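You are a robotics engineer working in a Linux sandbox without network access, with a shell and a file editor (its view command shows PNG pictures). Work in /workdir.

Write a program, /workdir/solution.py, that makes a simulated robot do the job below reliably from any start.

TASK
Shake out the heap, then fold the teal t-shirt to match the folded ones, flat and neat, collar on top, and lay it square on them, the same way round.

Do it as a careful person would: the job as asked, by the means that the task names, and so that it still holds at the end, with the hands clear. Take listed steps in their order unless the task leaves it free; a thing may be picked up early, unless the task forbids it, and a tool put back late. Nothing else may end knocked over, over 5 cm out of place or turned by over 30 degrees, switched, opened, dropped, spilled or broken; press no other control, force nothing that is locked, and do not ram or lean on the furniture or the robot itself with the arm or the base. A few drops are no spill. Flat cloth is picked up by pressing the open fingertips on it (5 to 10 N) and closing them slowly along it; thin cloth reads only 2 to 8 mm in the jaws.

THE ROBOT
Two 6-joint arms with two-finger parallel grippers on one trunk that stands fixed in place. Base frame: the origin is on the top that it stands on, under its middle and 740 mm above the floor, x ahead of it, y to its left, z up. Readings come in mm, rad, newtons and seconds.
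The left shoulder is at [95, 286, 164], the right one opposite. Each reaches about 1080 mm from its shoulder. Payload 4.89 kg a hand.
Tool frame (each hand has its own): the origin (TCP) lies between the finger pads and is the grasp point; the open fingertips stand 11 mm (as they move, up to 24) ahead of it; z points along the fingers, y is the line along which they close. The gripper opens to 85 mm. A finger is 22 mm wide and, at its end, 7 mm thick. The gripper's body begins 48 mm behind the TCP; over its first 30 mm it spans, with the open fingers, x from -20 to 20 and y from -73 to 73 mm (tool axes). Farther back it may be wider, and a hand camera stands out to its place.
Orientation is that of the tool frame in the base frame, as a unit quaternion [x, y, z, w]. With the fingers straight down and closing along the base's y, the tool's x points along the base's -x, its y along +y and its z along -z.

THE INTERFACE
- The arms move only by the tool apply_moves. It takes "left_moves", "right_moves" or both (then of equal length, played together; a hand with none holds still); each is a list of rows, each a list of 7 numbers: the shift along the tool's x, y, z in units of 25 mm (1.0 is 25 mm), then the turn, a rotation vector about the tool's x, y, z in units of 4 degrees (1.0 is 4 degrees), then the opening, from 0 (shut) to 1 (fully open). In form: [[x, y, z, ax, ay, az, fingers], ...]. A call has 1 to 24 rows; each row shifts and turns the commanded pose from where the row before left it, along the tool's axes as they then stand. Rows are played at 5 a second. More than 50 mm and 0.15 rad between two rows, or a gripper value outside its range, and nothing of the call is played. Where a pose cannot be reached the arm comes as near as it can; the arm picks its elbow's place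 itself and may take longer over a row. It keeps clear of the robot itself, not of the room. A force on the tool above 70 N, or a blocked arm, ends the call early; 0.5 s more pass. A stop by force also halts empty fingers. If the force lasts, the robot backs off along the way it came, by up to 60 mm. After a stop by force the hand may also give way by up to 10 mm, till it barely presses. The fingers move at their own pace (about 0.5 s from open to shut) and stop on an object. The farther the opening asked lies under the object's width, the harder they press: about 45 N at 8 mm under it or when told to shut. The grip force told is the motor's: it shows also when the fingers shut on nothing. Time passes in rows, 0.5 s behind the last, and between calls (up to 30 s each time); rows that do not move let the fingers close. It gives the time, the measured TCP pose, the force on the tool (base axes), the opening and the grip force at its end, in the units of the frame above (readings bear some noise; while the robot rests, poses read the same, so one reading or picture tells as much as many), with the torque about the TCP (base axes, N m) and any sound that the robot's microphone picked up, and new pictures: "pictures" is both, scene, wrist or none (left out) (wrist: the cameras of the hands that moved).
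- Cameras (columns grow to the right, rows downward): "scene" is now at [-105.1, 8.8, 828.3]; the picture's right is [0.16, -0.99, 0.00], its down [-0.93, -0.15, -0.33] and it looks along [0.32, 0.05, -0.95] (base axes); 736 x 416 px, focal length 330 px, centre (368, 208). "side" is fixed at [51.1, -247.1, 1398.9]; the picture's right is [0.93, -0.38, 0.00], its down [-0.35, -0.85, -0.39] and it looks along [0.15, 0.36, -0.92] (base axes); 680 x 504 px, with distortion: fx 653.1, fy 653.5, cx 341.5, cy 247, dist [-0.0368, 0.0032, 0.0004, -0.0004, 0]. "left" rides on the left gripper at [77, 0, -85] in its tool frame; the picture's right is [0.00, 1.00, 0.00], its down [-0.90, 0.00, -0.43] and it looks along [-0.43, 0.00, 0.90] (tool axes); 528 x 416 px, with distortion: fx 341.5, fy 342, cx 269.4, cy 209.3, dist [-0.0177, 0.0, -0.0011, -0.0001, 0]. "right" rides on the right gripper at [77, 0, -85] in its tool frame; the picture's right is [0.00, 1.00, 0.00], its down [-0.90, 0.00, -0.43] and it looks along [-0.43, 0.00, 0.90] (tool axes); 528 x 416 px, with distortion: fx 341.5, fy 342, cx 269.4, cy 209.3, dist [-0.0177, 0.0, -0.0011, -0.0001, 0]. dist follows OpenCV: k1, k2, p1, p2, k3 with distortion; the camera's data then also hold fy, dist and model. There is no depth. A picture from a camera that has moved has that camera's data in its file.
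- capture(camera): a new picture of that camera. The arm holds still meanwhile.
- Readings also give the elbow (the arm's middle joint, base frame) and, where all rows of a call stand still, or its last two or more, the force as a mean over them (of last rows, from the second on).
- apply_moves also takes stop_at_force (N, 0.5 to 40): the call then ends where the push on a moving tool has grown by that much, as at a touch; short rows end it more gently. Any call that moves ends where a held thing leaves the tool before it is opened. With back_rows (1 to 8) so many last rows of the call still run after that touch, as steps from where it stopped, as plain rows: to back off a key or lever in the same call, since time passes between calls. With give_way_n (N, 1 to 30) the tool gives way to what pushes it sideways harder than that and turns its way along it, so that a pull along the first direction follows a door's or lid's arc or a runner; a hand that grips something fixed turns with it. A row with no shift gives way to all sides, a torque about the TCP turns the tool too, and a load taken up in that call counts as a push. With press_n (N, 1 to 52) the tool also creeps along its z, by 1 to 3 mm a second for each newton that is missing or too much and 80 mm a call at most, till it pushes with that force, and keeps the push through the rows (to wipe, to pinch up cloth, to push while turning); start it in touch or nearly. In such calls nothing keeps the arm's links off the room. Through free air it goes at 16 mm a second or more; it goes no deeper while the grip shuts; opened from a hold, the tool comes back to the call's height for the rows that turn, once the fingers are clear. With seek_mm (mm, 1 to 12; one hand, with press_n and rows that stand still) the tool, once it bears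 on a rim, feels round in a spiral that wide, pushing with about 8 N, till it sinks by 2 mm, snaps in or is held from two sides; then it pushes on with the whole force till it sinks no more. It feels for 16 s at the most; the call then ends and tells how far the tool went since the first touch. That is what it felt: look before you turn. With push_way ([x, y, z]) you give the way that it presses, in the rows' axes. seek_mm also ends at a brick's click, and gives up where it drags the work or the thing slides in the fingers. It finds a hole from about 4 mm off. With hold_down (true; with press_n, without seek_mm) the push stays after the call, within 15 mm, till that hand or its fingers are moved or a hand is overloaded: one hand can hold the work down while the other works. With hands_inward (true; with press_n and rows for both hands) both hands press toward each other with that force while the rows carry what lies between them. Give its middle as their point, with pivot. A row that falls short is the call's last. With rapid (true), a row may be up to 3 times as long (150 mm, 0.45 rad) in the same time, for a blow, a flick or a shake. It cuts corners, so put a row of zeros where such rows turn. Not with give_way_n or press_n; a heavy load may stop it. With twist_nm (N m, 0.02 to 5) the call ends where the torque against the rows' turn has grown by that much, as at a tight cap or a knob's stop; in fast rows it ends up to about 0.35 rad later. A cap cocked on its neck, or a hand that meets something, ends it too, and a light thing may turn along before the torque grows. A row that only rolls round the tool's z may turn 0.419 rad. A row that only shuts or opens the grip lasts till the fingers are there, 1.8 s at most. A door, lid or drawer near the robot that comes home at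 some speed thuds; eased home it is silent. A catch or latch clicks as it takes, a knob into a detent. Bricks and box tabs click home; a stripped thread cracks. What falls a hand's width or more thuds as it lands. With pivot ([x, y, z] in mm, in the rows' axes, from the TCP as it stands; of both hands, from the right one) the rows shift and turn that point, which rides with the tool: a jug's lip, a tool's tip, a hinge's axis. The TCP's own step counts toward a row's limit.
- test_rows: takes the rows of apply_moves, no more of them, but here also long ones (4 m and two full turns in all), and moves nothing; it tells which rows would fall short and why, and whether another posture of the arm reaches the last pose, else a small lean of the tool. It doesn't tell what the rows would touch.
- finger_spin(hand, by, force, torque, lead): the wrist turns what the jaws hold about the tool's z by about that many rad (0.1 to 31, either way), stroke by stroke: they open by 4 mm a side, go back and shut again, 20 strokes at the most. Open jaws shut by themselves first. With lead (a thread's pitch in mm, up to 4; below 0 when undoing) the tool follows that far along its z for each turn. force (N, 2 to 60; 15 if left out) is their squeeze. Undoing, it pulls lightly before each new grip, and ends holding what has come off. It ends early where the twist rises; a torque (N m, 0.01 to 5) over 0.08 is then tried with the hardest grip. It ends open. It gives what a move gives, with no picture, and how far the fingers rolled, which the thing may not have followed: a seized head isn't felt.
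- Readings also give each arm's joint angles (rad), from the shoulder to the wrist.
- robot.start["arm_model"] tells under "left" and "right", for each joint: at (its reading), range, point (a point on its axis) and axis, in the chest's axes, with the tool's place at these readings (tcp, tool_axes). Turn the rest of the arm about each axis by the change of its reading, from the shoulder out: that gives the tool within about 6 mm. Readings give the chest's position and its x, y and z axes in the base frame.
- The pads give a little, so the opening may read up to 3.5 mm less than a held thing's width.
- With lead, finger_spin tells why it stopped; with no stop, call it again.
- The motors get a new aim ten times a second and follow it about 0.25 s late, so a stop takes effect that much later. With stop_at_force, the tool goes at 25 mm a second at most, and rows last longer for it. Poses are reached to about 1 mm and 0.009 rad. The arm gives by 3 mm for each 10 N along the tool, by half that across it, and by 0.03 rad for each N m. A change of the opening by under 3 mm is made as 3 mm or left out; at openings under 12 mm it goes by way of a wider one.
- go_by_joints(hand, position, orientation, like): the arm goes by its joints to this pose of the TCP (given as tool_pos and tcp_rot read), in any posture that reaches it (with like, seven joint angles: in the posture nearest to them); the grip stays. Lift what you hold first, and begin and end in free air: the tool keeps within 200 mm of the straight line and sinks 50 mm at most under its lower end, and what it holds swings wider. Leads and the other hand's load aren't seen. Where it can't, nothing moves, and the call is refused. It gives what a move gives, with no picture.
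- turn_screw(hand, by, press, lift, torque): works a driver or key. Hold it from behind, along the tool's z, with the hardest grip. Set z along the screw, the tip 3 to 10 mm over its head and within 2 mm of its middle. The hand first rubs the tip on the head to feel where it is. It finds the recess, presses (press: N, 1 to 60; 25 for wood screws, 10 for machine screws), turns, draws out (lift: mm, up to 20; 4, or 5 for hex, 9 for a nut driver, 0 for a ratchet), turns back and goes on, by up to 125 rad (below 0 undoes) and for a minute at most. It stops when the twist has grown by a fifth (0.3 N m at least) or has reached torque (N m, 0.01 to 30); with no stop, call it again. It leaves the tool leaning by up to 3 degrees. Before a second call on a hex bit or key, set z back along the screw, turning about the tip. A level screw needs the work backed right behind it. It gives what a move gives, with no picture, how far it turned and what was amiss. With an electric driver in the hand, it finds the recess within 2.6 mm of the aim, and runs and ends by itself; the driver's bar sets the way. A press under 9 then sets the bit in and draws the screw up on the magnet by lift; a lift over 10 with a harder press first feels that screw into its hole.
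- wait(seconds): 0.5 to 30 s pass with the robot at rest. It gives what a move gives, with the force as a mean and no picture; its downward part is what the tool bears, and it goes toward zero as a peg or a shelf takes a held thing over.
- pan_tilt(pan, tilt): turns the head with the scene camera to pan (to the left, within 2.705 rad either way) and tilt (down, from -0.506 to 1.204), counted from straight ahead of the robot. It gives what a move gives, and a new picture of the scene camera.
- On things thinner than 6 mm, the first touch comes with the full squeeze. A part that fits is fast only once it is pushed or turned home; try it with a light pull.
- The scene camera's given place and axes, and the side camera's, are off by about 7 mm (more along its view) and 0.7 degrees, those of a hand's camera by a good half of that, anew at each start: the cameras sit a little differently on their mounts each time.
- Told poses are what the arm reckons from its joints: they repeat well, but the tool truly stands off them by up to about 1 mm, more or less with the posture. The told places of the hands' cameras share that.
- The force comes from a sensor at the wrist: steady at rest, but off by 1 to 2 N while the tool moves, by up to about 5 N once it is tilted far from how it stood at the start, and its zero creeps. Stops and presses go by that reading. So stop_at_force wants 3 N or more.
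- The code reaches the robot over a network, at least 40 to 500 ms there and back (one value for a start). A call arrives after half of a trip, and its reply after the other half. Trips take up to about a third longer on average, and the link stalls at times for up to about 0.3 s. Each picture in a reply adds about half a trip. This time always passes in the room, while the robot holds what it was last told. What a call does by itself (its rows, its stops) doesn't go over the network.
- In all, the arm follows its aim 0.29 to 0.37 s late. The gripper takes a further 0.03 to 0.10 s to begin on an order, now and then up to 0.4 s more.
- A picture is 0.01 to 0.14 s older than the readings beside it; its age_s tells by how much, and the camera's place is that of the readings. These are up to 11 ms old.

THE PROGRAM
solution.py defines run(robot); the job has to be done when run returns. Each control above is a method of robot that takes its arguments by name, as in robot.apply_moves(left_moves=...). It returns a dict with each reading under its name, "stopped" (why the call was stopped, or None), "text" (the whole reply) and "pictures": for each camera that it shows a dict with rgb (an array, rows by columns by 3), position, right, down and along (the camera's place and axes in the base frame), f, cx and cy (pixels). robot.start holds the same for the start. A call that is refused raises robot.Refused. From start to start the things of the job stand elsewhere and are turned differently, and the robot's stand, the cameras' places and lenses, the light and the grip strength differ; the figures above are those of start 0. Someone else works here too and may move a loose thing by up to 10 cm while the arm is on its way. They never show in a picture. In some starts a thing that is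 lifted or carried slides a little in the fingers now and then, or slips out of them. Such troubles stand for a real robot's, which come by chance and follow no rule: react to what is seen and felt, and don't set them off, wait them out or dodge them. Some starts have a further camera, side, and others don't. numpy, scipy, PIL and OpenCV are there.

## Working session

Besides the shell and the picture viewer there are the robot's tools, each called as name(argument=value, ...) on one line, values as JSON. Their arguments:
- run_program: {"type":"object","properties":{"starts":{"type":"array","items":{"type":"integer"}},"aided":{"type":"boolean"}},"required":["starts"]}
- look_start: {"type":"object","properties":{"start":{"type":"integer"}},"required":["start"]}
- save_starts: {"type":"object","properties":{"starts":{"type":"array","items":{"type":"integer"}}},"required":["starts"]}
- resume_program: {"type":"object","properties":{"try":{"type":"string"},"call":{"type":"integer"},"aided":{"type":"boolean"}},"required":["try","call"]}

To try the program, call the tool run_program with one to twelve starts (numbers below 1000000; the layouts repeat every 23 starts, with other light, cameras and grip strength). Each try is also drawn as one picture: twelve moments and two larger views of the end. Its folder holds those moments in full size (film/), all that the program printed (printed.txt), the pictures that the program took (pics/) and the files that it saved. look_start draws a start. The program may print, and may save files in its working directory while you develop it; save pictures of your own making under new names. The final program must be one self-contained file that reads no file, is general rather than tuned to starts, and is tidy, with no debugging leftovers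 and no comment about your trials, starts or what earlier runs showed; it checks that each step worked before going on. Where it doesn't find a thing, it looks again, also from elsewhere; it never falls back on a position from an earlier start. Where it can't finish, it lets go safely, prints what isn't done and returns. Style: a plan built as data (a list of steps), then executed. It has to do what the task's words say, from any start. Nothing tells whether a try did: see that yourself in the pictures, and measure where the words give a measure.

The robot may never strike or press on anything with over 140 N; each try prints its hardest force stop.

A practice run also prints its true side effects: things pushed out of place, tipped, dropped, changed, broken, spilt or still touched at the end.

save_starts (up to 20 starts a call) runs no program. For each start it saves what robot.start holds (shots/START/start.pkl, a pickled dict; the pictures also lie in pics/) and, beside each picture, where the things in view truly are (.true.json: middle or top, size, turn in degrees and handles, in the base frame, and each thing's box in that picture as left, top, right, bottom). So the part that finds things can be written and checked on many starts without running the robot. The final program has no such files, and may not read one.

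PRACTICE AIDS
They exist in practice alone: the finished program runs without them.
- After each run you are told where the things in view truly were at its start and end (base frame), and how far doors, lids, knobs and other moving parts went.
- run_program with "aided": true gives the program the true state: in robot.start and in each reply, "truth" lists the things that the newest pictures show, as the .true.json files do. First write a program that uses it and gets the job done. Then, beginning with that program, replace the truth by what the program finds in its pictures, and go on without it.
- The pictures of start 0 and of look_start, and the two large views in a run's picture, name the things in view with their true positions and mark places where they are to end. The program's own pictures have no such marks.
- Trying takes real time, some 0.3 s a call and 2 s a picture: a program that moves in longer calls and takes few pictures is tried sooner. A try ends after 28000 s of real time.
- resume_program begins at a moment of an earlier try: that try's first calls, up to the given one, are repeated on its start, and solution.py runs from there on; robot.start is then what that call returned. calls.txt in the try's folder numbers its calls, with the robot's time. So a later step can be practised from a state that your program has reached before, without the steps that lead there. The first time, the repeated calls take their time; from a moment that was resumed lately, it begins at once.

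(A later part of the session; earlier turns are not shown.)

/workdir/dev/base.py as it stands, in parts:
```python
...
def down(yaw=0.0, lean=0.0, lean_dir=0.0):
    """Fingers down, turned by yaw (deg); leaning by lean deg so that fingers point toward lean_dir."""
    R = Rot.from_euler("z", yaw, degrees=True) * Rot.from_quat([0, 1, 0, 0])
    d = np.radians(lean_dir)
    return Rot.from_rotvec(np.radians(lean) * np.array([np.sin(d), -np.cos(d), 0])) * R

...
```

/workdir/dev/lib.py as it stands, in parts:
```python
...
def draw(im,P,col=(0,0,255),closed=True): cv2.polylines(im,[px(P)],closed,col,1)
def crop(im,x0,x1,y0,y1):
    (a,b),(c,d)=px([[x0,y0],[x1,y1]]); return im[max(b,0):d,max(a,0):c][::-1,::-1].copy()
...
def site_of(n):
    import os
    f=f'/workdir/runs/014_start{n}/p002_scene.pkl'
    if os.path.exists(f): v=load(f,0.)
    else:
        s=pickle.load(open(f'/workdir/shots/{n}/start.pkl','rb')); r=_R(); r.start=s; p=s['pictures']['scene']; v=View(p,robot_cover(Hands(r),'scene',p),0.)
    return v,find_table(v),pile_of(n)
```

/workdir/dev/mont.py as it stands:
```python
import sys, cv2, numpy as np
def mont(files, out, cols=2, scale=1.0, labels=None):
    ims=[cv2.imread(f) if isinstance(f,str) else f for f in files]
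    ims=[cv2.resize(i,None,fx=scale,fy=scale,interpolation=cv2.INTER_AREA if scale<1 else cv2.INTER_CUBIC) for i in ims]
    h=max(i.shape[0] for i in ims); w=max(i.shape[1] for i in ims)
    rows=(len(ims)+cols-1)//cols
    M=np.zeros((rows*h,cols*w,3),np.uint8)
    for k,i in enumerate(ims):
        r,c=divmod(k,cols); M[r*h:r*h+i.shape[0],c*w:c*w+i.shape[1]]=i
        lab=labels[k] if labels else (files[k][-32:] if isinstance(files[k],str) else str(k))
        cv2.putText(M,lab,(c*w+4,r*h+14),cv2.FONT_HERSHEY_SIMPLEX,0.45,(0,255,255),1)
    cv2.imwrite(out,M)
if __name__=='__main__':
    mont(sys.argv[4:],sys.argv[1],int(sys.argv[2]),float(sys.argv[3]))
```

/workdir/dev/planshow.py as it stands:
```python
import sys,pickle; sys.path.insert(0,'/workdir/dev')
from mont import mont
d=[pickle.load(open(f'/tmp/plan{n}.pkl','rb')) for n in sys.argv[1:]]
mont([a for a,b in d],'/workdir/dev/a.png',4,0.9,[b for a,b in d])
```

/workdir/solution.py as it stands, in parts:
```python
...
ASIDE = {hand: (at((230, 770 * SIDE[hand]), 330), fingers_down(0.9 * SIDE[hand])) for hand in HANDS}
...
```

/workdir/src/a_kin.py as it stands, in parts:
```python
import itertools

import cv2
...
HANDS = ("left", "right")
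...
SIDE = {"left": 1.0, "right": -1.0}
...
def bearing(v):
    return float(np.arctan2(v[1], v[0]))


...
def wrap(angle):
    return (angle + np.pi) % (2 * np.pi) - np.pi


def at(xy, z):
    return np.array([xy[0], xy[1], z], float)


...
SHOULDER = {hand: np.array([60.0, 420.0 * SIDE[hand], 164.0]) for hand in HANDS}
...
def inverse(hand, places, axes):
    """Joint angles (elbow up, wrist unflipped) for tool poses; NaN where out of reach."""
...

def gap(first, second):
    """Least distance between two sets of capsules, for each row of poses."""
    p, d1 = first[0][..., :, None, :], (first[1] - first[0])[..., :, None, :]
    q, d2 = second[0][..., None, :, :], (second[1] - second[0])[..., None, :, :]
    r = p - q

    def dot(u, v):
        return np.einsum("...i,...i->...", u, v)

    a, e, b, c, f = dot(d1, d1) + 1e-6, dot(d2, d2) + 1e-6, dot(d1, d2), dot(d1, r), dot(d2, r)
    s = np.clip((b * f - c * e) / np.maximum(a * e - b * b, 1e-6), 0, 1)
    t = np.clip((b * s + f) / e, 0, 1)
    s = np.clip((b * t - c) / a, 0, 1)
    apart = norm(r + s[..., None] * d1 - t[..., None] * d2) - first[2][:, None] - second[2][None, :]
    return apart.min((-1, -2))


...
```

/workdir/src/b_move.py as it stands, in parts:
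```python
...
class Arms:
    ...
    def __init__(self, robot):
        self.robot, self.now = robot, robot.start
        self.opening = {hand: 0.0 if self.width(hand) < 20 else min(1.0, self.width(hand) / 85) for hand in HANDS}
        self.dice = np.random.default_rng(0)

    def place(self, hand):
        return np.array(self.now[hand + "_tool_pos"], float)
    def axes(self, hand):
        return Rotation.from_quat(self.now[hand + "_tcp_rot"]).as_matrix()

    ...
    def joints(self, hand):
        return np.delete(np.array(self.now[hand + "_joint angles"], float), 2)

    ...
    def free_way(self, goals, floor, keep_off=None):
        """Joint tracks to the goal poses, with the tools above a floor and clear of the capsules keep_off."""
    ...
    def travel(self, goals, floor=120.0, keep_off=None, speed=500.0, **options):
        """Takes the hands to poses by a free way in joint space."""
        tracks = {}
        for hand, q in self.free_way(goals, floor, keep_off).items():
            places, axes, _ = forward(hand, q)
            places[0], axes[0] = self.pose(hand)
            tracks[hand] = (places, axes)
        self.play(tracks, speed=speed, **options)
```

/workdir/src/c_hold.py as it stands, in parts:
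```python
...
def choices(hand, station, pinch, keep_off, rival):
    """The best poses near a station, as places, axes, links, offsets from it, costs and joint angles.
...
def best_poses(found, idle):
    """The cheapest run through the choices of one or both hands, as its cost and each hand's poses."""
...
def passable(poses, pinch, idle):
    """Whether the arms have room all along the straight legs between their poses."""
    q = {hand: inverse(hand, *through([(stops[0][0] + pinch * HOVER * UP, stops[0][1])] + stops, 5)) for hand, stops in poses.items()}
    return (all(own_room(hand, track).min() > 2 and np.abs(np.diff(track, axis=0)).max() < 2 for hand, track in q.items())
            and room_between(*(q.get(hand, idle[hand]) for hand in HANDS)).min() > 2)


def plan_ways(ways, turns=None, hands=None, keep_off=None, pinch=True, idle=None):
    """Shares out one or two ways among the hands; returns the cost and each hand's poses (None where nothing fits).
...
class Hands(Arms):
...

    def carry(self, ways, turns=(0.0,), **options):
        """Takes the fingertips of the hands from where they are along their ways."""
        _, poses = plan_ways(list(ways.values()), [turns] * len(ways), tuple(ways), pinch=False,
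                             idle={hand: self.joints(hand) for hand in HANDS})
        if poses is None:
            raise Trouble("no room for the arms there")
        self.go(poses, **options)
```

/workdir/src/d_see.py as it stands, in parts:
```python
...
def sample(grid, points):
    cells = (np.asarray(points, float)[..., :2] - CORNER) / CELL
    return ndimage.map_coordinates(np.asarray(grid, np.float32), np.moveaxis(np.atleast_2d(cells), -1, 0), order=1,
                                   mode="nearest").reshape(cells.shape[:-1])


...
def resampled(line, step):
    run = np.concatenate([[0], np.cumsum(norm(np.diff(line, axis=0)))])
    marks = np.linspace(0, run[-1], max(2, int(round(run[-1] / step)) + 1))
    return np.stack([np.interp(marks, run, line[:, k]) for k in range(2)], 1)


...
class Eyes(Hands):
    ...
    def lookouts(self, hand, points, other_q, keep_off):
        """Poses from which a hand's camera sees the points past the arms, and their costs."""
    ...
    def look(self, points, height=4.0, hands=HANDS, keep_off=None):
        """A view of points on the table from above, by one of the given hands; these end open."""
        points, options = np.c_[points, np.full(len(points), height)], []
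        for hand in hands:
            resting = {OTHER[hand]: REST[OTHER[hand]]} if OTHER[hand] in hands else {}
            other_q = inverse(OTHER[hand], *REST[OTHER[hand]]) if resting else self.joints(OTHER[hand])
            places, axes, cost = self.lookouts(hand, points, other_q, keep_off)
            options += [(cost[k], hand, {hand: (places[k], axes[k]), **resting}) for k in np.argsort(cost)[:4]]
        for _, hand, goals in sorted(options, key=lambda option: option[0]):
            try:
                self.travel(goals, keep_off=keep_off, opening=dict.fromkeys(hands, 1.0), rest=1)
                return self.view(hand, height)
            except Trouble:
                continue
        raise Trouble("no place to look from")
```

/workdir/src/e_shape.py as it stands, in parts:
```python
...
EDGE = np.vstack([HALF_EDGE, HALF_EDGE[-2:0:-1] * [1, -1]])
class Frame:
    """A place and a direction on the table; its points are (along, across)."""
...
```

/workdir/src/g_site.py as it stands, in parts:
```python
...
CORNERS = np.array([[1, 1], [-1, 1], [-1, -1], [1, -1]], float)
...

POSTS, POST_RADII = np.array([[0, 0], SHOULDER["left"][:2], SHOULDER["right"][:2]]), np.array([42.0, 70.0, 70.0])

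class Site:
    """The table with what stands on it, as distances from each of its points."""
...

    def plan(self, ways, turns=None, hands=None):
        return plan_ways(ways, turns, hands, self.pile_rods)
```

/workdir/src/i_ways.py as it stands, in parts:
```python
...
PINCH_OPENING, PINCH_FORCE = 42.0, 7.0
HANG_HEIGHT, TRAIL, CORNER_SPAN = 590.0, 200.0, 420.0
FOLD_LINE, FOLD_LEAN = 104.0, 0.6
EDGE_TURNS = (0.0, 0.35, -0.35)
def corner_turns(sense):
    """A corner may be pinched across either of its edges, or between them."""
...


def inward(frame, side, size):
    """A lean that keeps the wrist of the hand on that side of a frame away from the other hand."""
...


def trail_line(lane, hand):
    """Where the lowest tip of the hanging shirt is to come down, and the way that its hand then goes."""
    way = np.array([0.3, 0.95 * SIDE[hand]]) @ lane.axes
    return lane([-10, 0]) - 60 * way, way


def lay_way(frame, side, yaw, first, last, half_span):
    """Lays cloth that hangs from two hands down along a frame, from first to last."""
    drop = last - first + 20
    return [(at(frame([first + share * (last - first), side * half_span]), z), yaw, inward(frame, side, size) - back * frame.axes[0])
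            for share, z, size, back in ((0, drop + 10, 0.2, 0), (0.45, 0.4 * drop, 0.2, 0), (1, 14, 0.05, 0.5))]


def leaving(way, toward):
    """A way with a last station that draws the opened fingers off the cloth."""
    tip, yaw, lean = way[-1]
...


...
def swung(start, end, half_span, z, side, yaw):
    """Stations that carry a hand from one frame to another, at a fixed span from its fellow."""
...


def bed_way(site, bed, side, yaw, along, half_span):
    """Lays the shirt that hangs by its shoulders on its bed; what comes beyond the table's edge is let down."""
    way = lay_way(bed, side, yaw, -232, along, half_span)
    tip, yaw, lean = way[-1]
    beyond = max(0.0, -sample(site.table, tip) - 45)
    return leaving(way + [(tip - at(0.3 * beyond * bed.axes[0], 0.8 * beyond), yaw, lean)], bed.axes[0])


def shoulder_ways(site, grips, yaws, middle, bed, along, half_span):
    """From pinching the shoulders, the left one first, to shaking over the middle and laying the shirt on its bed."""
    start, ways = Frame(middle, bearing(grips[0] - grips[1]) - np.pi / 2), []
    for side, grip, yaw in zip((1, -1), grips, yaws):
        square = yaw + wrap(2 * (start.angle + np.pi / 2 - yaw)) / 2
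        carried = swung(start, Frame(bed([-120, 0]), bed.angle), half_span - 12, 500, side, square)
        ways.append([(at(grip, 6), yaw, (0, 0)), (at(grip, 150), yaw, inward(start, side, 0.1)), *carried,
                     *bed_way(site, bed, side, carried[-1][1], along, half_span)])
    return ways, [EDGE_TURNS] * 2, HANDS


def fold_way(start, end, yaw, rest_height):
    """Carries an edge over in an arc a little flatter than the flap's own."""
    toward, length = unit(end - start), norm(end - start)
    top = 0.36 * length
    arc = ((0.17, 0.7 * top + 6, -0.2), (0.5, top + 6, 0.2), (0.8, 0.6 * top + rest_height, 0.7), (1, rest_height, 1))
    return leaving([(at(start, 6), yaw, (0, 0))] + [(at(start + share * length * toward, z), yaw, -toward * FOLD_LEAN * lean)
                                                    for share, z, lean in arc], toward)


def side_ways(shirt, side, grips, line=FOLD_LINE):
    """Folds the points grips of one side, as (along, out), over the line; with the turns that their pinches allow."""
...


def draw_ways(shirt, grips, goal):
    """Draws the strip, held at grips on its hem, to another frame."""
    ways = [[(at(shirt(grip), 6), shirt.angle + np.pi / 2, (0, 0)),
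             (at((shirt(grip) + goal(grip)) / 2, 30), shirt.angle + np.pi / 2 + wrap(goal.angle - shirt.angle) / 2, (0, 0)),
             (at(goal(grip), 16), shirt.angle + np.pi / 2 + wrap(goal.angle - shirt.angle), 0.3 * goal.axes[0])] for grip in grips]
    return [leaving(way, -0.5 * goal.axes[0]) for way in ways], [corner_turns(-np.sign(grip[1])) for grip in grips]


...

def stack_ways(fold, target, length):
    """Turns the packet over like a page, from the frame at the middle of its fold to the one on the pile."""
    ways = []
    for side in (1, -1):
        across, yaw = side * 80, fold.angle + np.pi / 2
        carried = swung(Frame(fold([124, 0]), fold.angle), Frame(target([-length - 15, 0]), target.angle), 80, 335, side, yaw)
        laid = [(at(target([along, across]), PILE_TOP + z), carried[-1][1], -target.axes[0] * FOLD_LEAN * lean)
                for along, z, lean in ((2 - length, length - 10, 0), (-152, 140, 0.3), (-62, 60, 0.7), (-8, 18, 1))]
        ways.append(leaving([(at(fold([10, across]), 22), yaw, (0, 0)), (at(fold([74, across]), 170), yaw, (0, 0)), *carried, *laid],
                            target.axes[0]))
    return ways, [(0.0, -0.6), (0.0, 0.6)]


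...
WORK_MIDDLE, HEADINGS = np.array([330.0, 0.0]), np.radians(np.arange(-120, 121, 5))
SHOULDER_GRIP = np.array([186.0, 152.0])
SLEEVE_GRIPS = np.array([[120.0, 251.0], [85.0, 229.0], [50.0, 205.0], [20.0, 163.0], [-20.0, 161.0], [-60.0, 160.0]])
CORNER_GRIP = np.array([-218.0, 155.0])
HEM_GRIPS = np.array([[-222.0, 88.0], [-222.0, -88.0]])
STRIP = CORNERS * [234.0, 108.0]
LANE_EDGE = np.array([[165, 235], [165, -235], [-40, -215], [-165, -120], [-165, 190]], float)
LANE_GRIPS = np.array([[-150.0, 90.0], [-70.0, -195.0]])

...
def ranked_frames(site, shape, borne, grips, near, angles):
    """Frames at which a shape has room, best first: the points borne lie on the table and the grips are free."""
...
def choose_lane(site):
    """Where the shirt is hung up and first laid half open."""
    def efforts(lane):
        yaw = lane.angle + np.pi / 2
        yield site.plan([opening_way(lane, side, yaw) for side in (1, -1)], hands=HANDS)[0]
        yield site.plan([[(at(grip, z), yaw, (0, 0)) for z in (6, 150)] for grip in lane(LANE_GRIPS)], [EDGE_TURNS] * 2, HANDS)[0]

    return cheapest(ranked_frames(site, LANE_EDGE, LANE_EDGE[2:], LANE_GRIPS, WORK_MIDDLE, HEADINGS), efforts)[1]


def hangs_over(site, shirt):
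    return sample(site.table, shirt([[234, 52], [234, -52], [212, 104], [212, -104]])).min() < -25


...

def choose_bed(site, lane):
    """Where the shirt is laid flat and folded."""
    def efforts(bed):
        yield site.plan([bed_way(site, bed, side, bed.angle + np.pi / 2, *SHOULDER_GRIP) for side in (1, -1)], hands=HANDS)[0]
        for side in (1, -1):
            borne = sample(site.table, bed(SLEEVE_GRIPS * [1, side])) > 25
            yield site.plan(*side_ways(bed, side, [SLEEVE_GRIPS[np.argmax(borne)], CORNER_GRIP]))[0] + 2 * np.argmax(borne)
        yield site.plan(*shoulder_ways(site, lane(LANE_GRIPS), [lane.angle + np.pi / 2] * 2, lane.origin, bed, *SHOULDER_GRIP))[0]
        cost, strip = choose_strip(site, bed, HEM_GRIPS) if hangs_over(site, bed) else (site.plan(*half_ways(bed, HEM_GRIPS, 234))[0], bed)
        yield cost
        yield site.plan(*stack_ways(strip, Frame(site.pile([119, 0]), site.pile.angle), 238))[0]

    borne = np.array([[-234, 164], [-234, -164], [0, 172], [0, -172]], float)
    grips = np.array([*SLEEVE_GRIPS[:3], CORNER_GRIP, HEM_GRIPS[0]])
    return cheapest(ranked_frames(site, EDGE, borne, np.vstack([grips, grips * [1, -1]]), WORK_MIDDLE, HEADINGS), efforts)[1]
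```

View /workdir/dev/a.png

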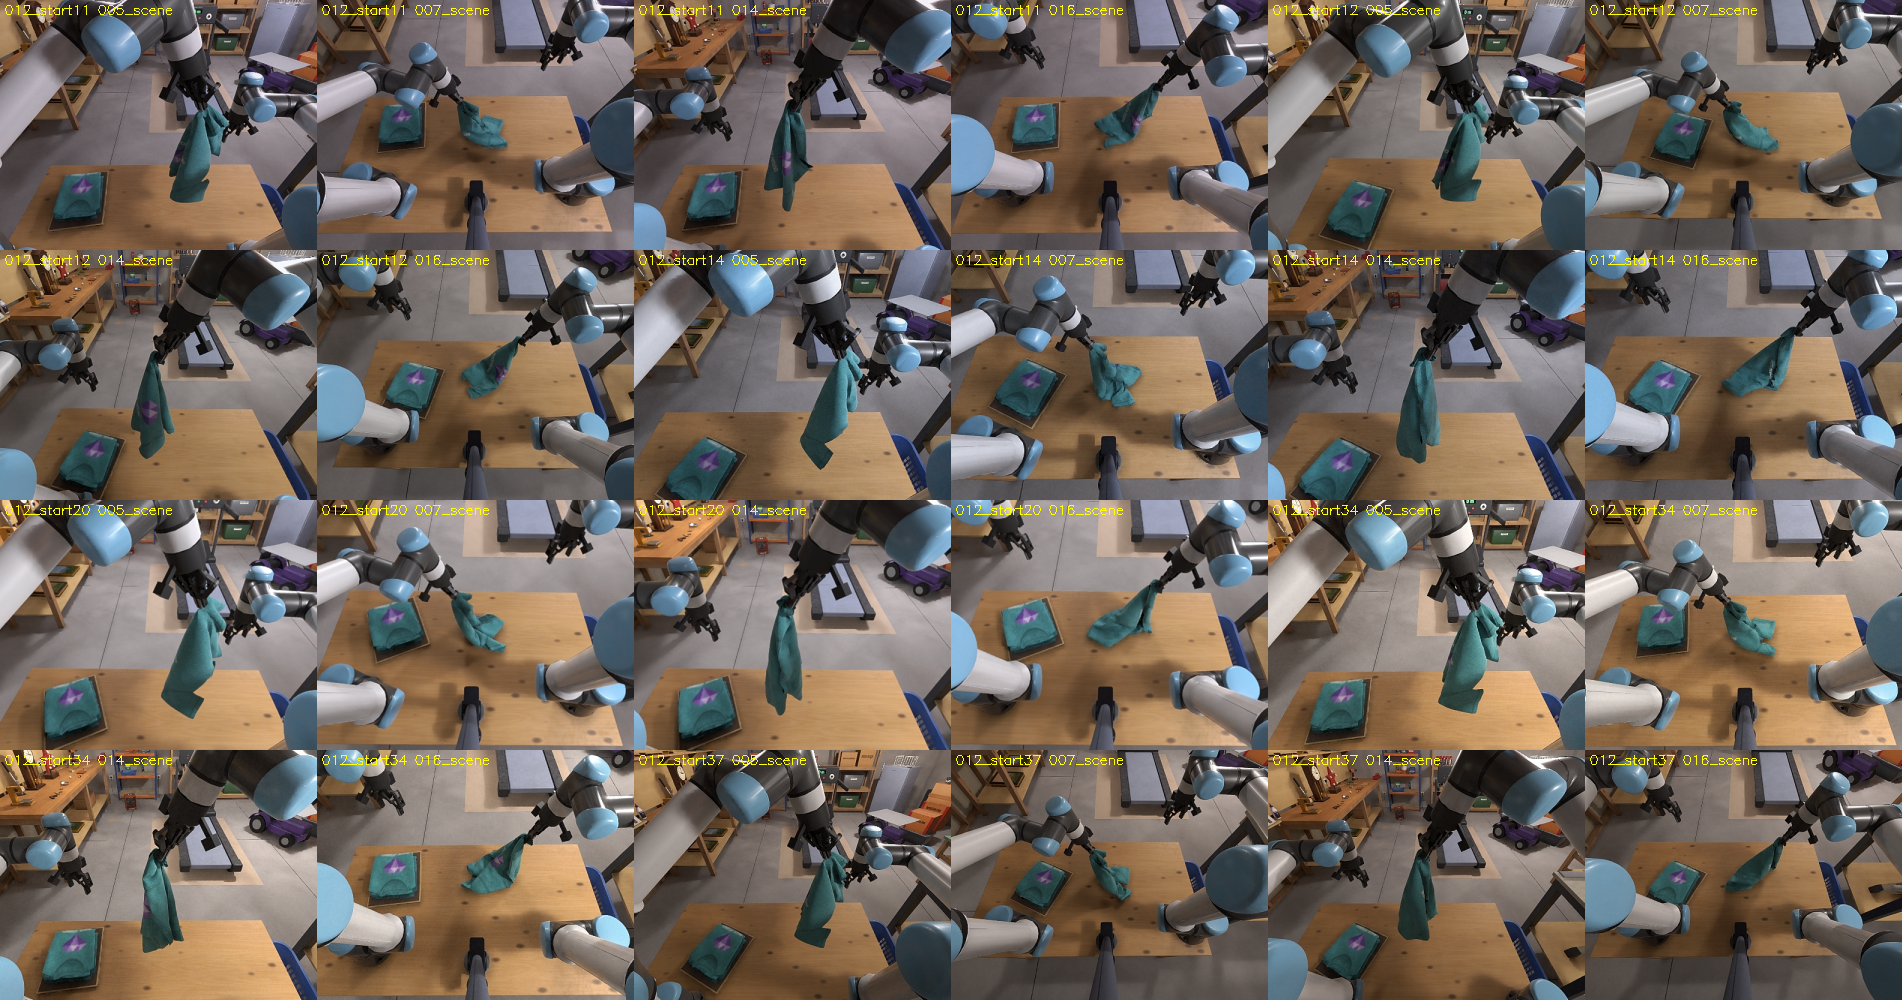

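```bash
cd /workdir; python3 - <<'E'
import re
def sub(f,a,b,cnt=1):
    s=open(f).read(); assert a in s,(f,a); open(f,'w').write(s.replace(a,b) if cnt==0 else s.replace(a,b,cnt))
sub('src/a_kin.py','import itertools\n','import collections\nimport itertools\n')
sub('src/a_kin.py','''def gap(first, second):''','''def joined(*sets):
    return tuple(np.concatenate(parts) for parts in zip(*(capsules for capsules in sets if capsules is not None)))


def gap(first, second):''')
sub('src/b_move.py','''        self.dice = np.random.default_rng(0)
''','''        self.dice = np.random.default_rng(0)
        self.keep_off = None
''')
sub('src/b_move.py','''        for hand, q in self.free_way(goals, floor, keep_off).items():''','''        for hand, q in self.free_way(goals, floor, keep_off or self.keep_off).items():''')
sub('src/c_hold.py','''tuple(ways), pinch=False,
                             idle={hand: self.joints(hand) for hand in HANDS})''','''tuple(ways), self.keep_off,
                             pinch=False, idle=self.postures())''')
sub('src/c_hold.py','''    def carry(self''','''    def postures(self):
        return {hand: self.joints(hand) for hand in HANDS}

    def carry(self''')
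sub('src/d_see.py','self.lookouts(hand, points, other_q, keep_off)','self.lookouts(hand, points, other_q, keep_off or self.keep_off)')
sub('src/g_site.py','''    def plan(self, ways, turns=None, hands=None):
        return plan_ways(ways, turns, hands, self.pile_rods)''','''    def plan(self, ways, turns=None, hands=None, idle=None):
        return plan_ways(ways, turns, hands, self.pile_rods, idle=idle)''')
s=open('src/i_ways.py').read()
s=s.replace('HANG_HEIGHT, TRAIL, CORNER_SPAN = 590.0, 200.0, 420.0','HANG_HEIGHT, TRAIL_HEIGHT, CORNER_SPAN = 590.0, 235.0, 430.0')
a=s.index('def trail_line'); b=s.index('def lay_way')
s=s[:a]+'''def trail_way(lane, hand, yaw, length):
    """Hangs the shirt from one hand and lets it down aslant, so that its lowest tip lies out by itself."""
    toward = np.array([0.3, 0.95 * SIDE[hand]]) @ lane.axes
    landing, above = lane([-10, 0]) - 60 * toward, length + 70
    stops = ((0, 400, 0.2), (-70, HANG_HEIGHT, 0.4), (-70, above, 0.35), (length - TRAIL_HEIGHT, TRAIL_HEIGHT, 0.3))
    return [(at(landing + far * toward, z), yaw, inward(lane, SIDE[hand], size)) for far, z, size in stops], landing


'''+s[b:]
a=s.index('def draw_ways'); b=s.index('def stack_ways')
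s=s[:a]+'''def overhang(site, shirt, top=234.0):
    """How far the shirt would have to come back for its collar to lie on the table."""
    backs = np.arange(0, 300, 5.0)
    borne = np.min([sample(site.table, shirt(np.c_[top - backs, 0 * backs + across])) for across in (-52, 52)], 0) > -8
    return float(backs[np.argmax(borne)])


def half_ways(shirt, grips, top, back=0.0):
    """Folds the hem, held at grips, up to the top. To draw the strip back first, the hem is lifted straight up."""
    ways = []
    for grip in grips:
        way = fold_way(shirt(grip - [back, 0]), shirt([top - back - 28, grip[1]]), shirt.angle + np.pi / 2, 26)
        if back:
            way[:2] = [(at(shirt(grip), z), way[0][1], (0, 0)) for z in (6, 21 * back ** 0.5)]
        ways.append(way)
    return ways, [corner_turns(-np.sign(grip[1])) for grip in grips]


'''+s[b:]
a=s.index('def hangs_over')
s=s[:a]+'''def choose_bed(site, lane):
    """Where the shirt is laid flat and folded."""
    def efforts(bed):
        back = overhang(site, bed)
        yield site.plan(*half_ways(bed, HEM_GRIPS, 234, back))[0]
        for side in (1, -1):
            borne = np.argmax(sample(site.table, bed(SLEEVE_GRIPS * [1, side])) > 25)
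            yield site.plan(*side_ways(bed, side, [SLEEVE_GRIPS[borne], CORNER_GRIP]))[0] + 2 * borne
        yield site.plan(*stack_ways(Frame(bed([-back, 0]), bed.angle), Frame(site.pile([119, 0]), site.pile.angle), 238))[0]
        yield site.plan(*shoulder_ways(site, lane(LANE_GRIPS), [lane.angle + np.pi / 2] * 2, lane.origin, bed, *SHOULDER_GRIP))[0]

    borne = np.array([[-234, 164], [-234, -164], [0, 172], [0, -172]], float)
    grips = np.array([*SLEEVE_GRIPS[:3], CORNER_GRIP, HEM_GRIPS[0]])
    return cheapest(ranked_frames(site, EDGE, borne, np.vstack([grips, grips * [1, -1]]), WORK_MIDDLE, HEADINGS), efforts)[1]
'''
s=s.replace("STRIP = CORNERS * [234.0, 108.0]\n","")
open('src/i_ways.py','w').write(s)
E
cat > dev/t4.py <<'E'
exec(open('/workdir/dev/lib.py').read())
import time
_ch=cheapest
def cheapest(frames,efforts,enough=5):
    def eff(f):
        L=[]; LOG.append((f,L))
        for e in efforts(f):
            L.append(round(e,1)); yield e
    LOG.clear(); return _ch(frames,eff,enough)
LOG=[]
for n in [int(a) for a in sys.argv[1:]]:
    v,table,G=site_of(n); site=Site(table,G); t=time.process_time(); im=v.rgb[...,::-1].copy(); lab=str(n)
    lane=choose_lane(site)
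    if lane:
        draw(im,lane(LANE_EDGE),(255,128,0)); lab+=' lane %.0f'%np.degrees(lane.angle); t1=time.process_time()-t
        bed=choose_bed(site,lane)
        if bed:
            draw(im,bed(EDGE),(0,255,255)); lab+=' bed %.0f %s o%.0f'%(np.degrees(bed.angle),bed.origin.astype(int),overhang(site,bed))
            e=bed(resampled(np.vstack([EDGE,EDGE[:1]]),10)); lab+=' t%.0f b%.0f p%.0f'%tuple(sample(m,e).min() for m in (site.table,site.board,site.posts))
    print(lab,'cpu %.0f/%.0f'%(t1,time.process_time()-t),'fails',np.bincount([len(L) for f,L in LOG if L[-1]>=100],minlength=6)[1:],[L for f,L in LOG if f is bed],flush=True)
    pickle.dump((crop(im,-200,700,-500,500),lab),open(f'/tmp/plan{n}.pkl','wb'))
E
export OMP_NUM_THREADS=1; (timeout 560 python3 dev/t4.py 17 19 7 0 8 6 1 5 > /tmp/o1.txt 2>&1 &  timeout 560 python3 dev/t4.py 10 15 2 3 9 22 4 13 > /tmp/o2.txt 2>&1; wait); cat /tmp/o1.txt /tmp/o2.txt
```

```text
17 lane -95 cpu 9/215 fails [76  1  8  0 35] []
19 lane -25 bed 45 [244 -48] o0 t-78 b-20 p-1 cpu 5/147 fails [27  0  0  0 29] [[np.float64(5.4), np.float64(3.1), np.float64(1.9), 3.3, 4.3]]
7 lane 20 bed -65 [236 -32] o35 t-38 b-0 p-7 cpu 4/67 fails [12  0  1  0  9] [[np.float64(2.9), np.float64(3.1), np.float64(1.6), 3.3, 4.1]]
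0 lane -40 bed 25 [260 120] o0 t6 b-13 p11 cpu 2/38 fails [1 3 2 1 4] [[np.float64(2.8), np.float64(4.6), np.float64(7.1), 4.3, 2.3]]
10 lane -20 bed -25 [ 284 -104] o135 t-131 b9 p25 cpu 3/24 fails [3 0 0 0 0] [[np.float64(2.0), np.float64(3.3), np.float64(11.7), 2.8, 3.0]]
15 lane -25 bed 40 [244 -72] o0 t-94 b-16 p5 cpu 5/88 fails [18  0  0  0 12] [[np.float64(4.7), np.float64(3.6), np.float64(2.3), 3.2, 5.3]]
2 lane 25 bed -55 [260  24] o20 t-25 b7 p19 cpu 3/85 fails [ 5  0  0  0 21] [[np.float64(3.7), np.float64(1.7), np.float64(2.3), 4.3, 3.3]]
3 lane 25 bed -55 [260   8] o20 t-25 b13 p10 cpu 5/95 fails [ 6  0  1  0 19] [[np.float64(4.4), np.float64(1.8), np.float64(2.5), 4.6, 3.2]]
9 lane -40 bed -50 [260  32] o5 t-8 b9 p12 cpu 2/118 fails [ 4  0  0  0 30] [[np.float64(4.6), np.float64(1.9), np.float64(2.9), 2.5, 1.6]]
```

```bash
cd /workdir; cat > dev/t5.py <<'E'
exec(open('/workdir/dev/lib.py').read())
import time
def why(site,ways,turns,hands=HANDS,pinch=True):
    idle={hand: inverse(hand, *ASIDE[hand])[0] for hand in HANDS}; opts=[]
    for k,(h,way) in enumerate(zip(hands,ways)):
        o=[]
        for turn,flip in itertools.product(turns[k],(0,np.pi)):
            f=[choices(h,(t,y+turn+flip,l),pinch and i==0,site.pile_rods,ways[1-k][i][0]) for i,(t,y,l) in enumerate(way)]
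            print(h,round(turn,2),round(flip),[round(float(c[4].min()),1) for c in f])
            if max(c[4].min() for c in f)<100: o.append(f)
        opts.append(o)
    for a,b in itertools.product(*opts):
        c,p=best_poses(dict(zip(hands,(a,b))),idle); print(round(c,1),passable(p,pinch,idle),end='; ')
    print()
if __name__=='__main__':
  for n,bed in ((17,Frame((300,-128),np.radians(-40))),(9,Frame((260,32),np.radians(-55))),(19,Frame((292,-128),np.radians(-40)))):
    v,table,G=site_of(n); site=Site(table,G); lane=choose_lane(site); print(n,lane.origin,np.degrees(lane.angle))
    w,t,h=shoulder_ways(site, lane(LANE_GRIPS), [lane.angle + np.pi / 2] * 2, lane.origin, bed, *SHOULDER_GRIP)
    print([s[0].astype(int).tolist() for s in w[0]]);print([s[0].astype(int).tolist() for s in w[1]])
    why(site,w,t)
E
OMP_NUM_THREADS=1 python3 dev/t5.py; python3 dev/planshow.py 17 19 7 0 10 15 2 3
```

```text
17 [ 228. -168.] -95.0
[[330, -26, 6], [330, -26, 150], [365, -142, 500], [338, -38, 500], [298, 56, 500], [219, 137, 448], [364, 16, 175], [540, -131, 14], [532, -124, -13], [551, -140, 51]]
[[39, -81, 6], [39, -81, 150], [90, -193, 500], [97, -180, 500], [118, -158, 500], [24, -95, 448], [168, -216, 175], [344, -363, 14], [329, -351, -38], [348, -367, 26]]
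left 0.0 0 [0.0, 0.0, 0.0, 0.0, 0.0, 0.0, 0.0, 0.0, 0.0, 0.0]
left 0.0 3 [0.0, 0.0, 0.0, 0.0, 0.0, 0.0, 0.0, 0.0, 0.0, 0.0]
left 0.35 0 [0.0, 0.0, 0.0, 0.0, 0.0, 0.0, 0.0, 0.0, 0.0, 0.0]
left 0.35 3 [0.0, 0.0, 0.0, 0.0, 0.0, 0.0, 0.0, 0.0, 0.0, 0.0]
left -0.35 0 [0.0, 0.0, 0.0, 0.0, 0.0, 0.0, 0.0, 0.0, 0.0, 0.0]
left -0.35 3 [0.1, 0.1, 0.0, 0.0, 0.0, 0.0, 0.0, 0.0, 0.0, 0.0]
right 0.0 0 [1.1, 0.6, 0.0, 0.0, 0.0, 0.0, 0.0, 0.0, 0.4, 0.0]
right 0.0 3 [1.1, 0.6, 0.0, 0.0, 0.1, 0.0, 0.0, 0.0, 0.4, 0.0]
right 0.35 0 [101.7, 0.6, 0.0, 0.0, 0.0, 0.0, 0.0, 0.0, 0.4, 0.0]
right 0.35 3 [101.7, 0.6, 0.0, 0.1, 0.1, 0.2, 0.0, 0.0, 0.4, 0.0]
right -0.35 0 [0.8, 0.6, 0.0, 0.0, 0.0, 0.0, 0.0, 0.0, 0.4, 0.0]
right -0.35 3 [0.8, 0.6, 0.0, 0.0, 0.0, 0.0, 0.1, 0.0, 0.4, 0.0]
3.0 False; 103.5 False; 2.6 False; 102.8 False; 3.0 False; 103.5 False; 2.6 False; 102.8 False; 3.0 False; 103.5 False; 2.6 False; 102.8 False; 3.0 False; 103.5 False; 2.6 False; 102.8 False; 3.0 False; 103.5 False; 2.6 False; 102.8 False; 3.5 False; 104.0 False; 2.9 False; 103.2 False; 
9 [292.   0.] -40.0
[[234, 165, 6], [234, 165, 150], [349, 127, 500], [305, 210, 500], [251, 309, 448], [359, 155, 175], [491, -33, 14], [491, -33, 14], [505, -53, 79]]
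[[113, -104, 6], [113, -104, 150], [234, -127, 500], [76, 49, 500], [2, 134, 448], [110, -19, 175], [242, -207, 14], [242, -207, 14], [256, -228, 79]]
left 0.0 0 [0.0, 0.0, 0.0, 0.0, 0.0, 0.0, 0.0, 0.0, 0.0]
left 0.0 3 [0.0, 0.0, 0.0, 0.0, 0.1, 0.0, 0.0, 0.0, 0.0]
left 0.35 0 [0.0, 0.0, 0.0, 0.0, 0.0, 0.0, 0.0, 0.0, 0.0]
left 0.35 3 [0.0, 0.0, 0.0, 0.0, 0.0, 0.0, 0.0, 0.0, 0.0]
left -0.35 0 [0.0, 0.0, 0.0, 0.0, 0.0, 0.0, 0.0, 0.0, 0.0]
left -0.35 3 [0.0, 0.0, 0.0, 0.1, 0.1, 0.0, 0.0, 0.0, 0.0]
right 0.0 0 [0.2, 0.0, 0.0, 0.1, 0.1, 0.9, 0.0, 0.0, 0.0]
right 0.0 3 [103.6, 0.2, 0.0, 0.0, 0.1, 0.9, 0.0, 0.0, 0.0]
right 0.35 0 [0.0, 0.0, 0.0, 0.0, 0.1, 0.9, 0.0, 0.0, 0.0]
right 0.35 3 [101.0, 0.1, 0.0, 0.0, 0.1, 0.9, 0.0, 0.0, 0.0]
right -0.35 0 [0.3, 0.0, 0.0, 0.1, 0.1, 0.9, 0.0, 0.0, 0.0]
right -0.35 3 [0.3, 0.0, 0.1, 0.0, 0.1, 0.9, 0.0, 0.0, 0.0]
2.0 True; 1.6 True; 2.0 True; 102.8 False; 2.0 True; 1.6 True; 2.0 True; 102.8 False; 2.0 True; 1.6 True; 2.0 True; 102.8 False; 2.0 True; 1.6 True; 2.0 True; 102.8 False; 2.0 True; 1.6 True; 2.0 True; 102.8 False; 3.0 True; 2.4 True; 2.7 False; 103.4 False; 
19 [ 228. -104.] -25.0
[[130, 40, 6], [130, 40, 150], [250, 34, 500], [290, 56, 500], [211, 137, 448], [356, 16, 175], [532, -131, 14], [523, -124, -14], [543, -140, 50]]
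[[82, -251, 6], [82, -251, 150], [205, -242, 500], [110, -158, 500], [16, -95, 448], [160, -216, 175], [336, -363, 14], [322, -351, -35], [341, -368, 29]]
left 0.0 0 [0.6, 0.0, 0.0, 0.0, 0.0, 0.0, 0.0, 0.0, 0.0]
left 0.0 3 [0.2, 0.0, 0.0, 0.0, 0.0, 0.0, 0.0, 0.0, 0.0]
left 0.35 0 [0.6, 0.1, 0.0, 0.0, 0.0, 0.0, 0.0, 0.0, 0.0]
left 0.35 3 [0.6, 0.1, 0.0, 0.0, 0.0, 0.0, 0.0, 0.0, 0.0]
left -0.35 0 [0.6, 0.0, 0.0, 0.0, 0.0, 0.0, 0.0, 0.0, 0.0]
left -0.35 3 [0.1, 0.0, 0.0, 0.0, 0.0, 0.0, 0.0, 0.0, 0.0]
right 0.0 0 [0.5, 0.1, 0.0, 0.0, 0.1, 0.0, 0.0, 0.4, 0.0]
right 0.0 3 [0.7, 0.1, 0.0, 0.1, 0.1, 0.0, 0.0, 0.4, 0.0]
right 0.35 0 [0.5, 0.1, 0.0, 0.0, 0.0, 0.0, 0.0, 0.4, 0.0]
right 0.35 3 [0.5, 0.1, 0.0, 0.1, 0.2, 0.0, 0.0, 0.4, 0.0]
right -0.35 0 [0.6, 0.1, 0.0, 0.0, 0.1, 0.0, 0.0, 0.4, 0.0]
right -0.35 3 [102.7, 0.1, 0.0, 0.0, 0.1, 0.1, 0.0, 0.4, 0.0]
2.4 True; 3.6 True; 2.2 False; 3.1 False; 2.7 True; 1.9 True; 3.1 True; 1.7 False; 2.6 False; 2.2 True; 2.4 True; 3.6 True; 2.2 False; 3.1 False; 2.7 True; 2.4 True; 3.6 True; 2.2 False; 3.1 False; 2.7 True; 2.5 True; 3.7 True; 2.3 False; 3.2 False; 2.8 True; 1.8 True; 3.0 True; 1.6 False; 2.5 False; 2.1 True; 
```

View /workdir/dev/a.png

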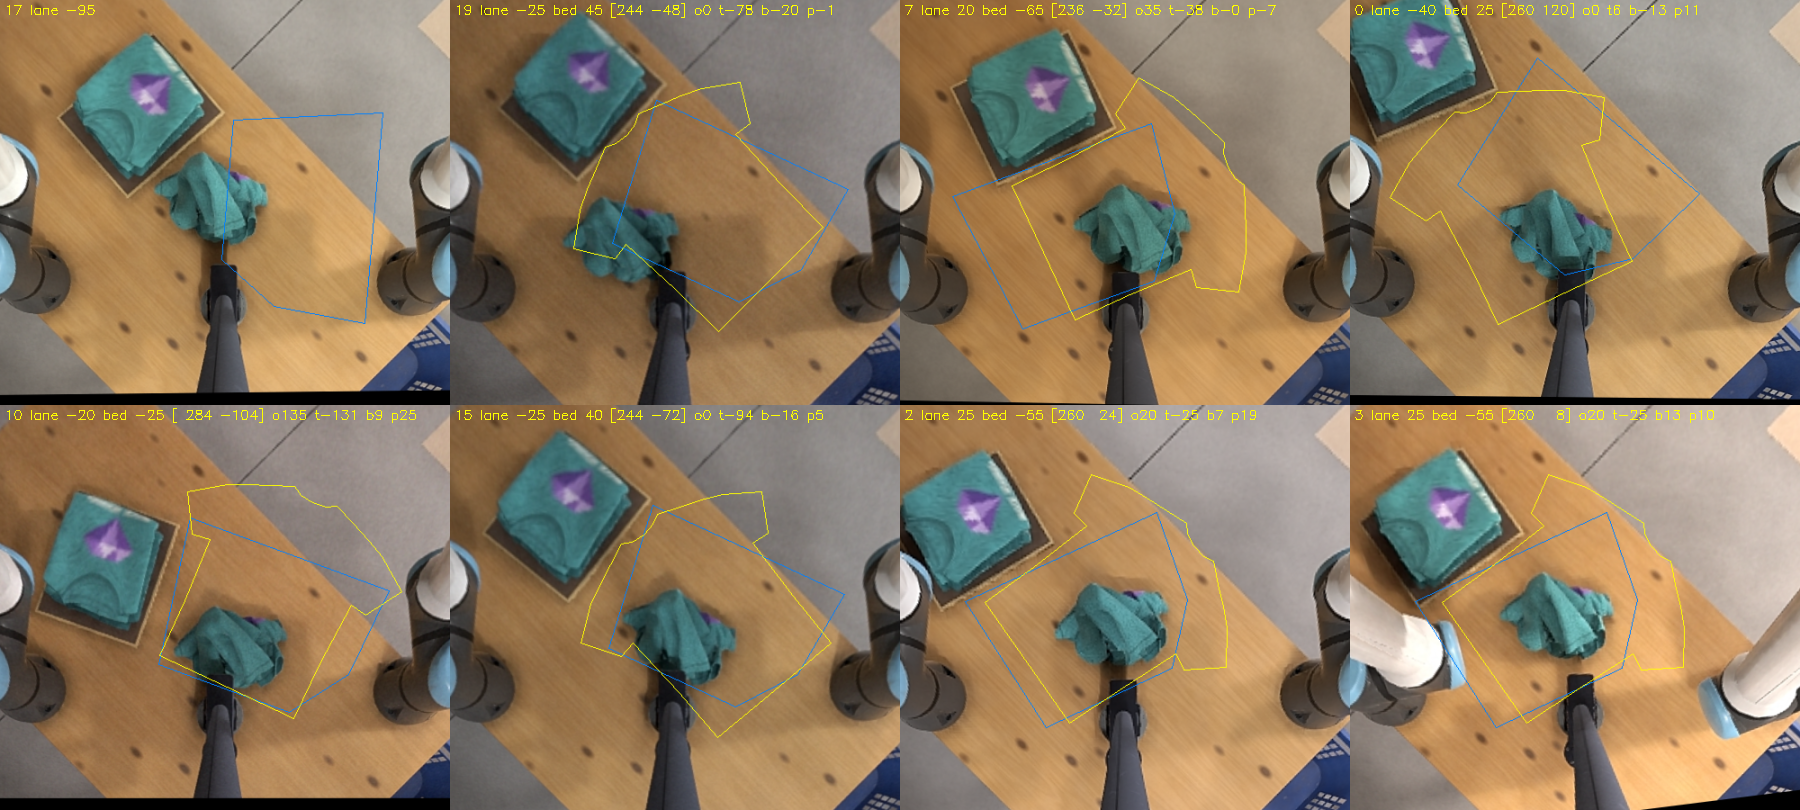

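```bash
cd /workdir; python3 - <<'E'
def sub(f,a,b):
    s=open(f).read(); assert a in s,(f,a); open(f,'w').write(s.replace(a,b,1))
sub('src/g_site.py','''POSTS, POST_RADII = np.array([[0, 0], SHOULDER["left"][:2], SHOULDER["right"][:2]]), np.array([42.0, 70.0, 70.0])''',
'''POSTS = np.array([[0, 0], [40, 0], SHOULDER["left"][:2], SHOULDER["right"][:2]])
POST_RADII = np.array([42.0, 30.0, 70.0, 70.0])''')
sub('src/c_hold.py','[:36]:','[:20]:')
s=open('src/i_ways.py').read()
a=s.index('def shoulder_ways'); b=s.index('def fold_way')
s=s[:a]+'''def shoulder_ways(site, grips, yaws, bed, half_span):
    """From pinching the shoulders, the left one first, to the place for shaking and on to the bed."""
    start = Frame(np.mean(grips, 0), bearing(grips[0] - grips[1]) - np.pi / 2)
    high, ways = Frame(SHAKE_MIDDLE, start.angle), []
    for side, grip, yaw in zip((1, -1), grips, yaws):
        square = yaw + wrap(2 * (start.angle + np.pi / 2 - yaw)) / 2
        carried = swung(high, Frame(SHAKE_MIDDLE, bed.angle), half_span - 12, SHAKE_HEIGHT, side, square)
        ways.append([(at(grip, 6), yaw, (0, 0)), (at(grip, 130), yaw, inward(start, side, 0.1)),
                     ((at(grip, 130) + carried[0][0]) / 2, square, carried[0][2]), *carried,
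                     *bed_way(site, bed, side, carried[-1][1], half_span)])
    return ways, [EDGE_TURNS] * 2, HANDS


'''+s[b:]
a=s.index('def bed_way'); b=s.index('def shoulder_ways')
s=s[:a]+'''def bed_way(site, bed, side, yaw, half_span):
    """Lays the shirt that hangs by its shoulders on its bed; what comes beyond the table's edge is let down."""
    way = lay_way(bed, side, yaw, -232, 251 - 0.43 * half_span, half_span)
    tip, yaw, lean = way[-1]
    beyond = max(0.0, -sample(site.table, tip) - 45)
    return [(at(bed([-130, side * half_span]), SHAKE_HEIGHT), *way[0][1:]),
            *leaving(way + [(tip - at(0.3 * beyond * bed.axes[0], 0.8 * beyond), yaw, lean)], bed.axes[0])]


'''+s[b:]
s=s.replace("FOLD_LINE, FOLD_LEAN","SHAKE_MIDDLE, SHAKE_HEIGHT = np.array([270.0, -30.0]), 510.0\nFOLD_LINE, FOLD_LEAN",1)
s=s.replace("SHOULDER_GRIP = np.array([186.0, 152.0])\n","")
s=s.replace('''        yield site.plan(*shoulder_ways(site, lane(LANE_GRIPS), [lane.angle + np.pi / 2] * 2, lane.origin, bed, *SHOULDER_GRIP))[0]
''','')
s=s.replace('''        back = overhang(site, bed)
        yield site.plan(*half_ways(bed, HEM_GRIPS, 234, back))[0]
''','''        back = overhang(site, bed)
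        yield site.plan(*half_ways(bed, HEM_GRIPS, 234, back))[0]
        yield site.plan([bed_way(site, bed, side, bed.angle + np.pi / 2, 150) for side in (1, -1)], hands=HANDS)[0]
''')
s=s.replace("def choose_bed(site, lane):","def choose_bed(site):")
s=s.replace("LANE_EDGE = np.array([[165, 235], [165, -235], [-40, -215], [-165, -120], [-165, 190]], float)\nLANE_GRIPS = np.array([[-150.0, 90.0], [-70.0, -195.0]])",
"LANE_EDGE = np.array([[160, 215], [160, -215], [-30, -205], [-140, -110], [-140, 150]], float)\nLANE_GRIPS = np.array([[-125.0, 90.0], [-45.0, -190.0]])")
s=s.replace("LANE_GRIPS, WORK_MIDDLE, HEADINGS), efforts)[1]","LANE_GRIPS, WORK_MIDDLE, HEADINGS[abs(HEADINGS) < 0.9]), efforts)[1]")
open('src/i_ways.py','w').write(s)
E
sed -i 's/choose_bed(site,lane)/choose_bed(site)/; s/L.append(round(e,1))/L.append(round(float(e),1))/' dev/t4.py
python3 - <<'E'
s=open('/workdir/dev/t4.py').read()
s=s.replace("    print(lab,'cpu","    if lane and bed: lab+=' sh %.1f'%site.plan(*shoulder_ways(site,lane(LANE_GRIPS),[lane.angle+np.pi/2]*2,bed,150))[0]\n    print(lab,'cpu")
open('/workdir/dev/t4.py','w').write(s)
E
export OMP_NUM_THREADS=1; (timeout 570 python3 dev/t4.py 17 19 7 0 8 6 1 5 11 12 14 16 > /tmp/o1.txt 2>&1 &  timeout 570 python3 dev/t4.py 10 15 2 3 9 22 4 13 18 20 21 > /tmp/o2.txt 2>&1; wait); cat /tmp/o1.txt /tmp/o2.txt
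```

```text
17 lane -20 bed -40 [ 324 -136] o165 t-169 b-1 p41 sh 3.6 cpu 3/25 fails [ 4 10  0  0  0] [[2.3, 1.9, 5.2, 8.9, 2.5]]
19 lane -30 bed 45 [252 -56] o0 t-89 b-20 p-6 sh 2.9 cpu 3/28 fails [ 5 13  0  0  0] [[5.2, 2.8, 3.0, 1.8, 3.3]]
7 lane 20 bed -40 [ 324 -136] o170 t-171 b-3 p41 sh 3.3 cpu 3/36 fails [14 21  0  0  0] [[2.3, 2.1, 5.2, 8.9, 3.3]]
0 lane -35 bed -55 [260  56] o0 t7 b19 p16 sh 2.7 cpu 1/29 fails [ 2 16  0  0  0] [[3.6, 2.7, 1.7, 2.0, 3.9]]
8 lane -35 bed -55 [292  40] o20 t-22 b5 p34 sh 0.5 cpu 1/24 fails [ 0 14  0  0  0] [[3.4, 0.5, 0.9, 1.2, 3.4]]
6 lane 15 bed 35 [324 192] o0 t32 b17 p79 sh 0.9 cpu 1/130 fails [ 0  8 13  0 31] [[1.7, 0.9, 4.2, 0.8, 9.6]]
1 lane 0 bed -25 [ 292 -136] o20 t-29 b5 p22 sh 0.3 cpu 1/19 fails [5 3 0 0 0] [[1.5, 0.3, 4.1, 2.1, 2.1]]
5 lane -5 bed -25 [ 292 -168] o0 t11 b10 p35 sh 0.8 cpu 1/39 fails [ 0  8  0 14  0] [[2.0, 0.5, 2.4, 2.1, 2.5]]
11 lane 0 bed -5 [340 -24] o0 t19 b53 p37 sh 0.0 cpu 1/14 fails [0 0 0 0 0] [[1.6, 0.0, 0.7, 1.2, 3.8]]
10 lane -25 bed -25 [ 308 -104] o155 t-147 b12 p23 sh 2.4 cpu 2/18 fails [0 4 0 0 0] [[1.9, 1.9, 1.9, 12.0, 2.8]]
15 lane -20 bed -30 [ 284 -144] o145 t-143 b11 p19 sh 2.8 cpu 3/23 fails [3 5 0 0 0] [[1.7, 1.4, 2.6, 9.8, 2.5]]
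2 lane -35 bed -55 [252  32] o10 t-14 b9 p-4 sh 2.8 cpu 2/25 fails [ 0 12  0  0  0] [[4.1, 2.7, 1.7, 1.9, 4.3]]
3 lane -50 bed -55 [252  32] o0 t-3 b5 p-4 sh 3.3 cpu 1/23 fails [2 7 0 0 0] [[3.9, 2.7, 2.0, 1.9, 4.6]]
9 lane -35 bed -55 [260  24] o10 t-15 b19 p-2 sh 1.5 cpu 1/23 fails [ 0 10  0  0  0] [[4.4, 1.5, 1.4, 2.3, 2.3]]
22 lane 20 bed 30 [316 184] o0 t44 b8 p67 sh 0.5 cpu 1/138 fails [ 2 29 13  1 28] [[1.5, 0.5, 2.4, 1.0, 10.3]]
4 lane -10 bed -20 [332 -88] o0 t20 b13 p41 sh 0.0 cpu 1/15 fails [0 0 0 0 0] [[1.2, 0.0, 0.9, 1.1, 2.9]]
13 lane -10 bed -25 [ 284 -152] o0 t7 b130 p21 sh 0.3 cpu 1/20 fails [0 3 0 2 0] [[1.7, 0.3, 2.3, 2.2, 3.4]]
18 lane 0 cpu 1/177 fails [25 18  0  3 74] []
20 lane 0 bed -5 [356 -16] o0 t7 b24 p52 sh 0.0 cpu 1/15 fails [0 0 0 0 0] [[1.6, 0.0, 0.6, 0.6, 3.3]]
```

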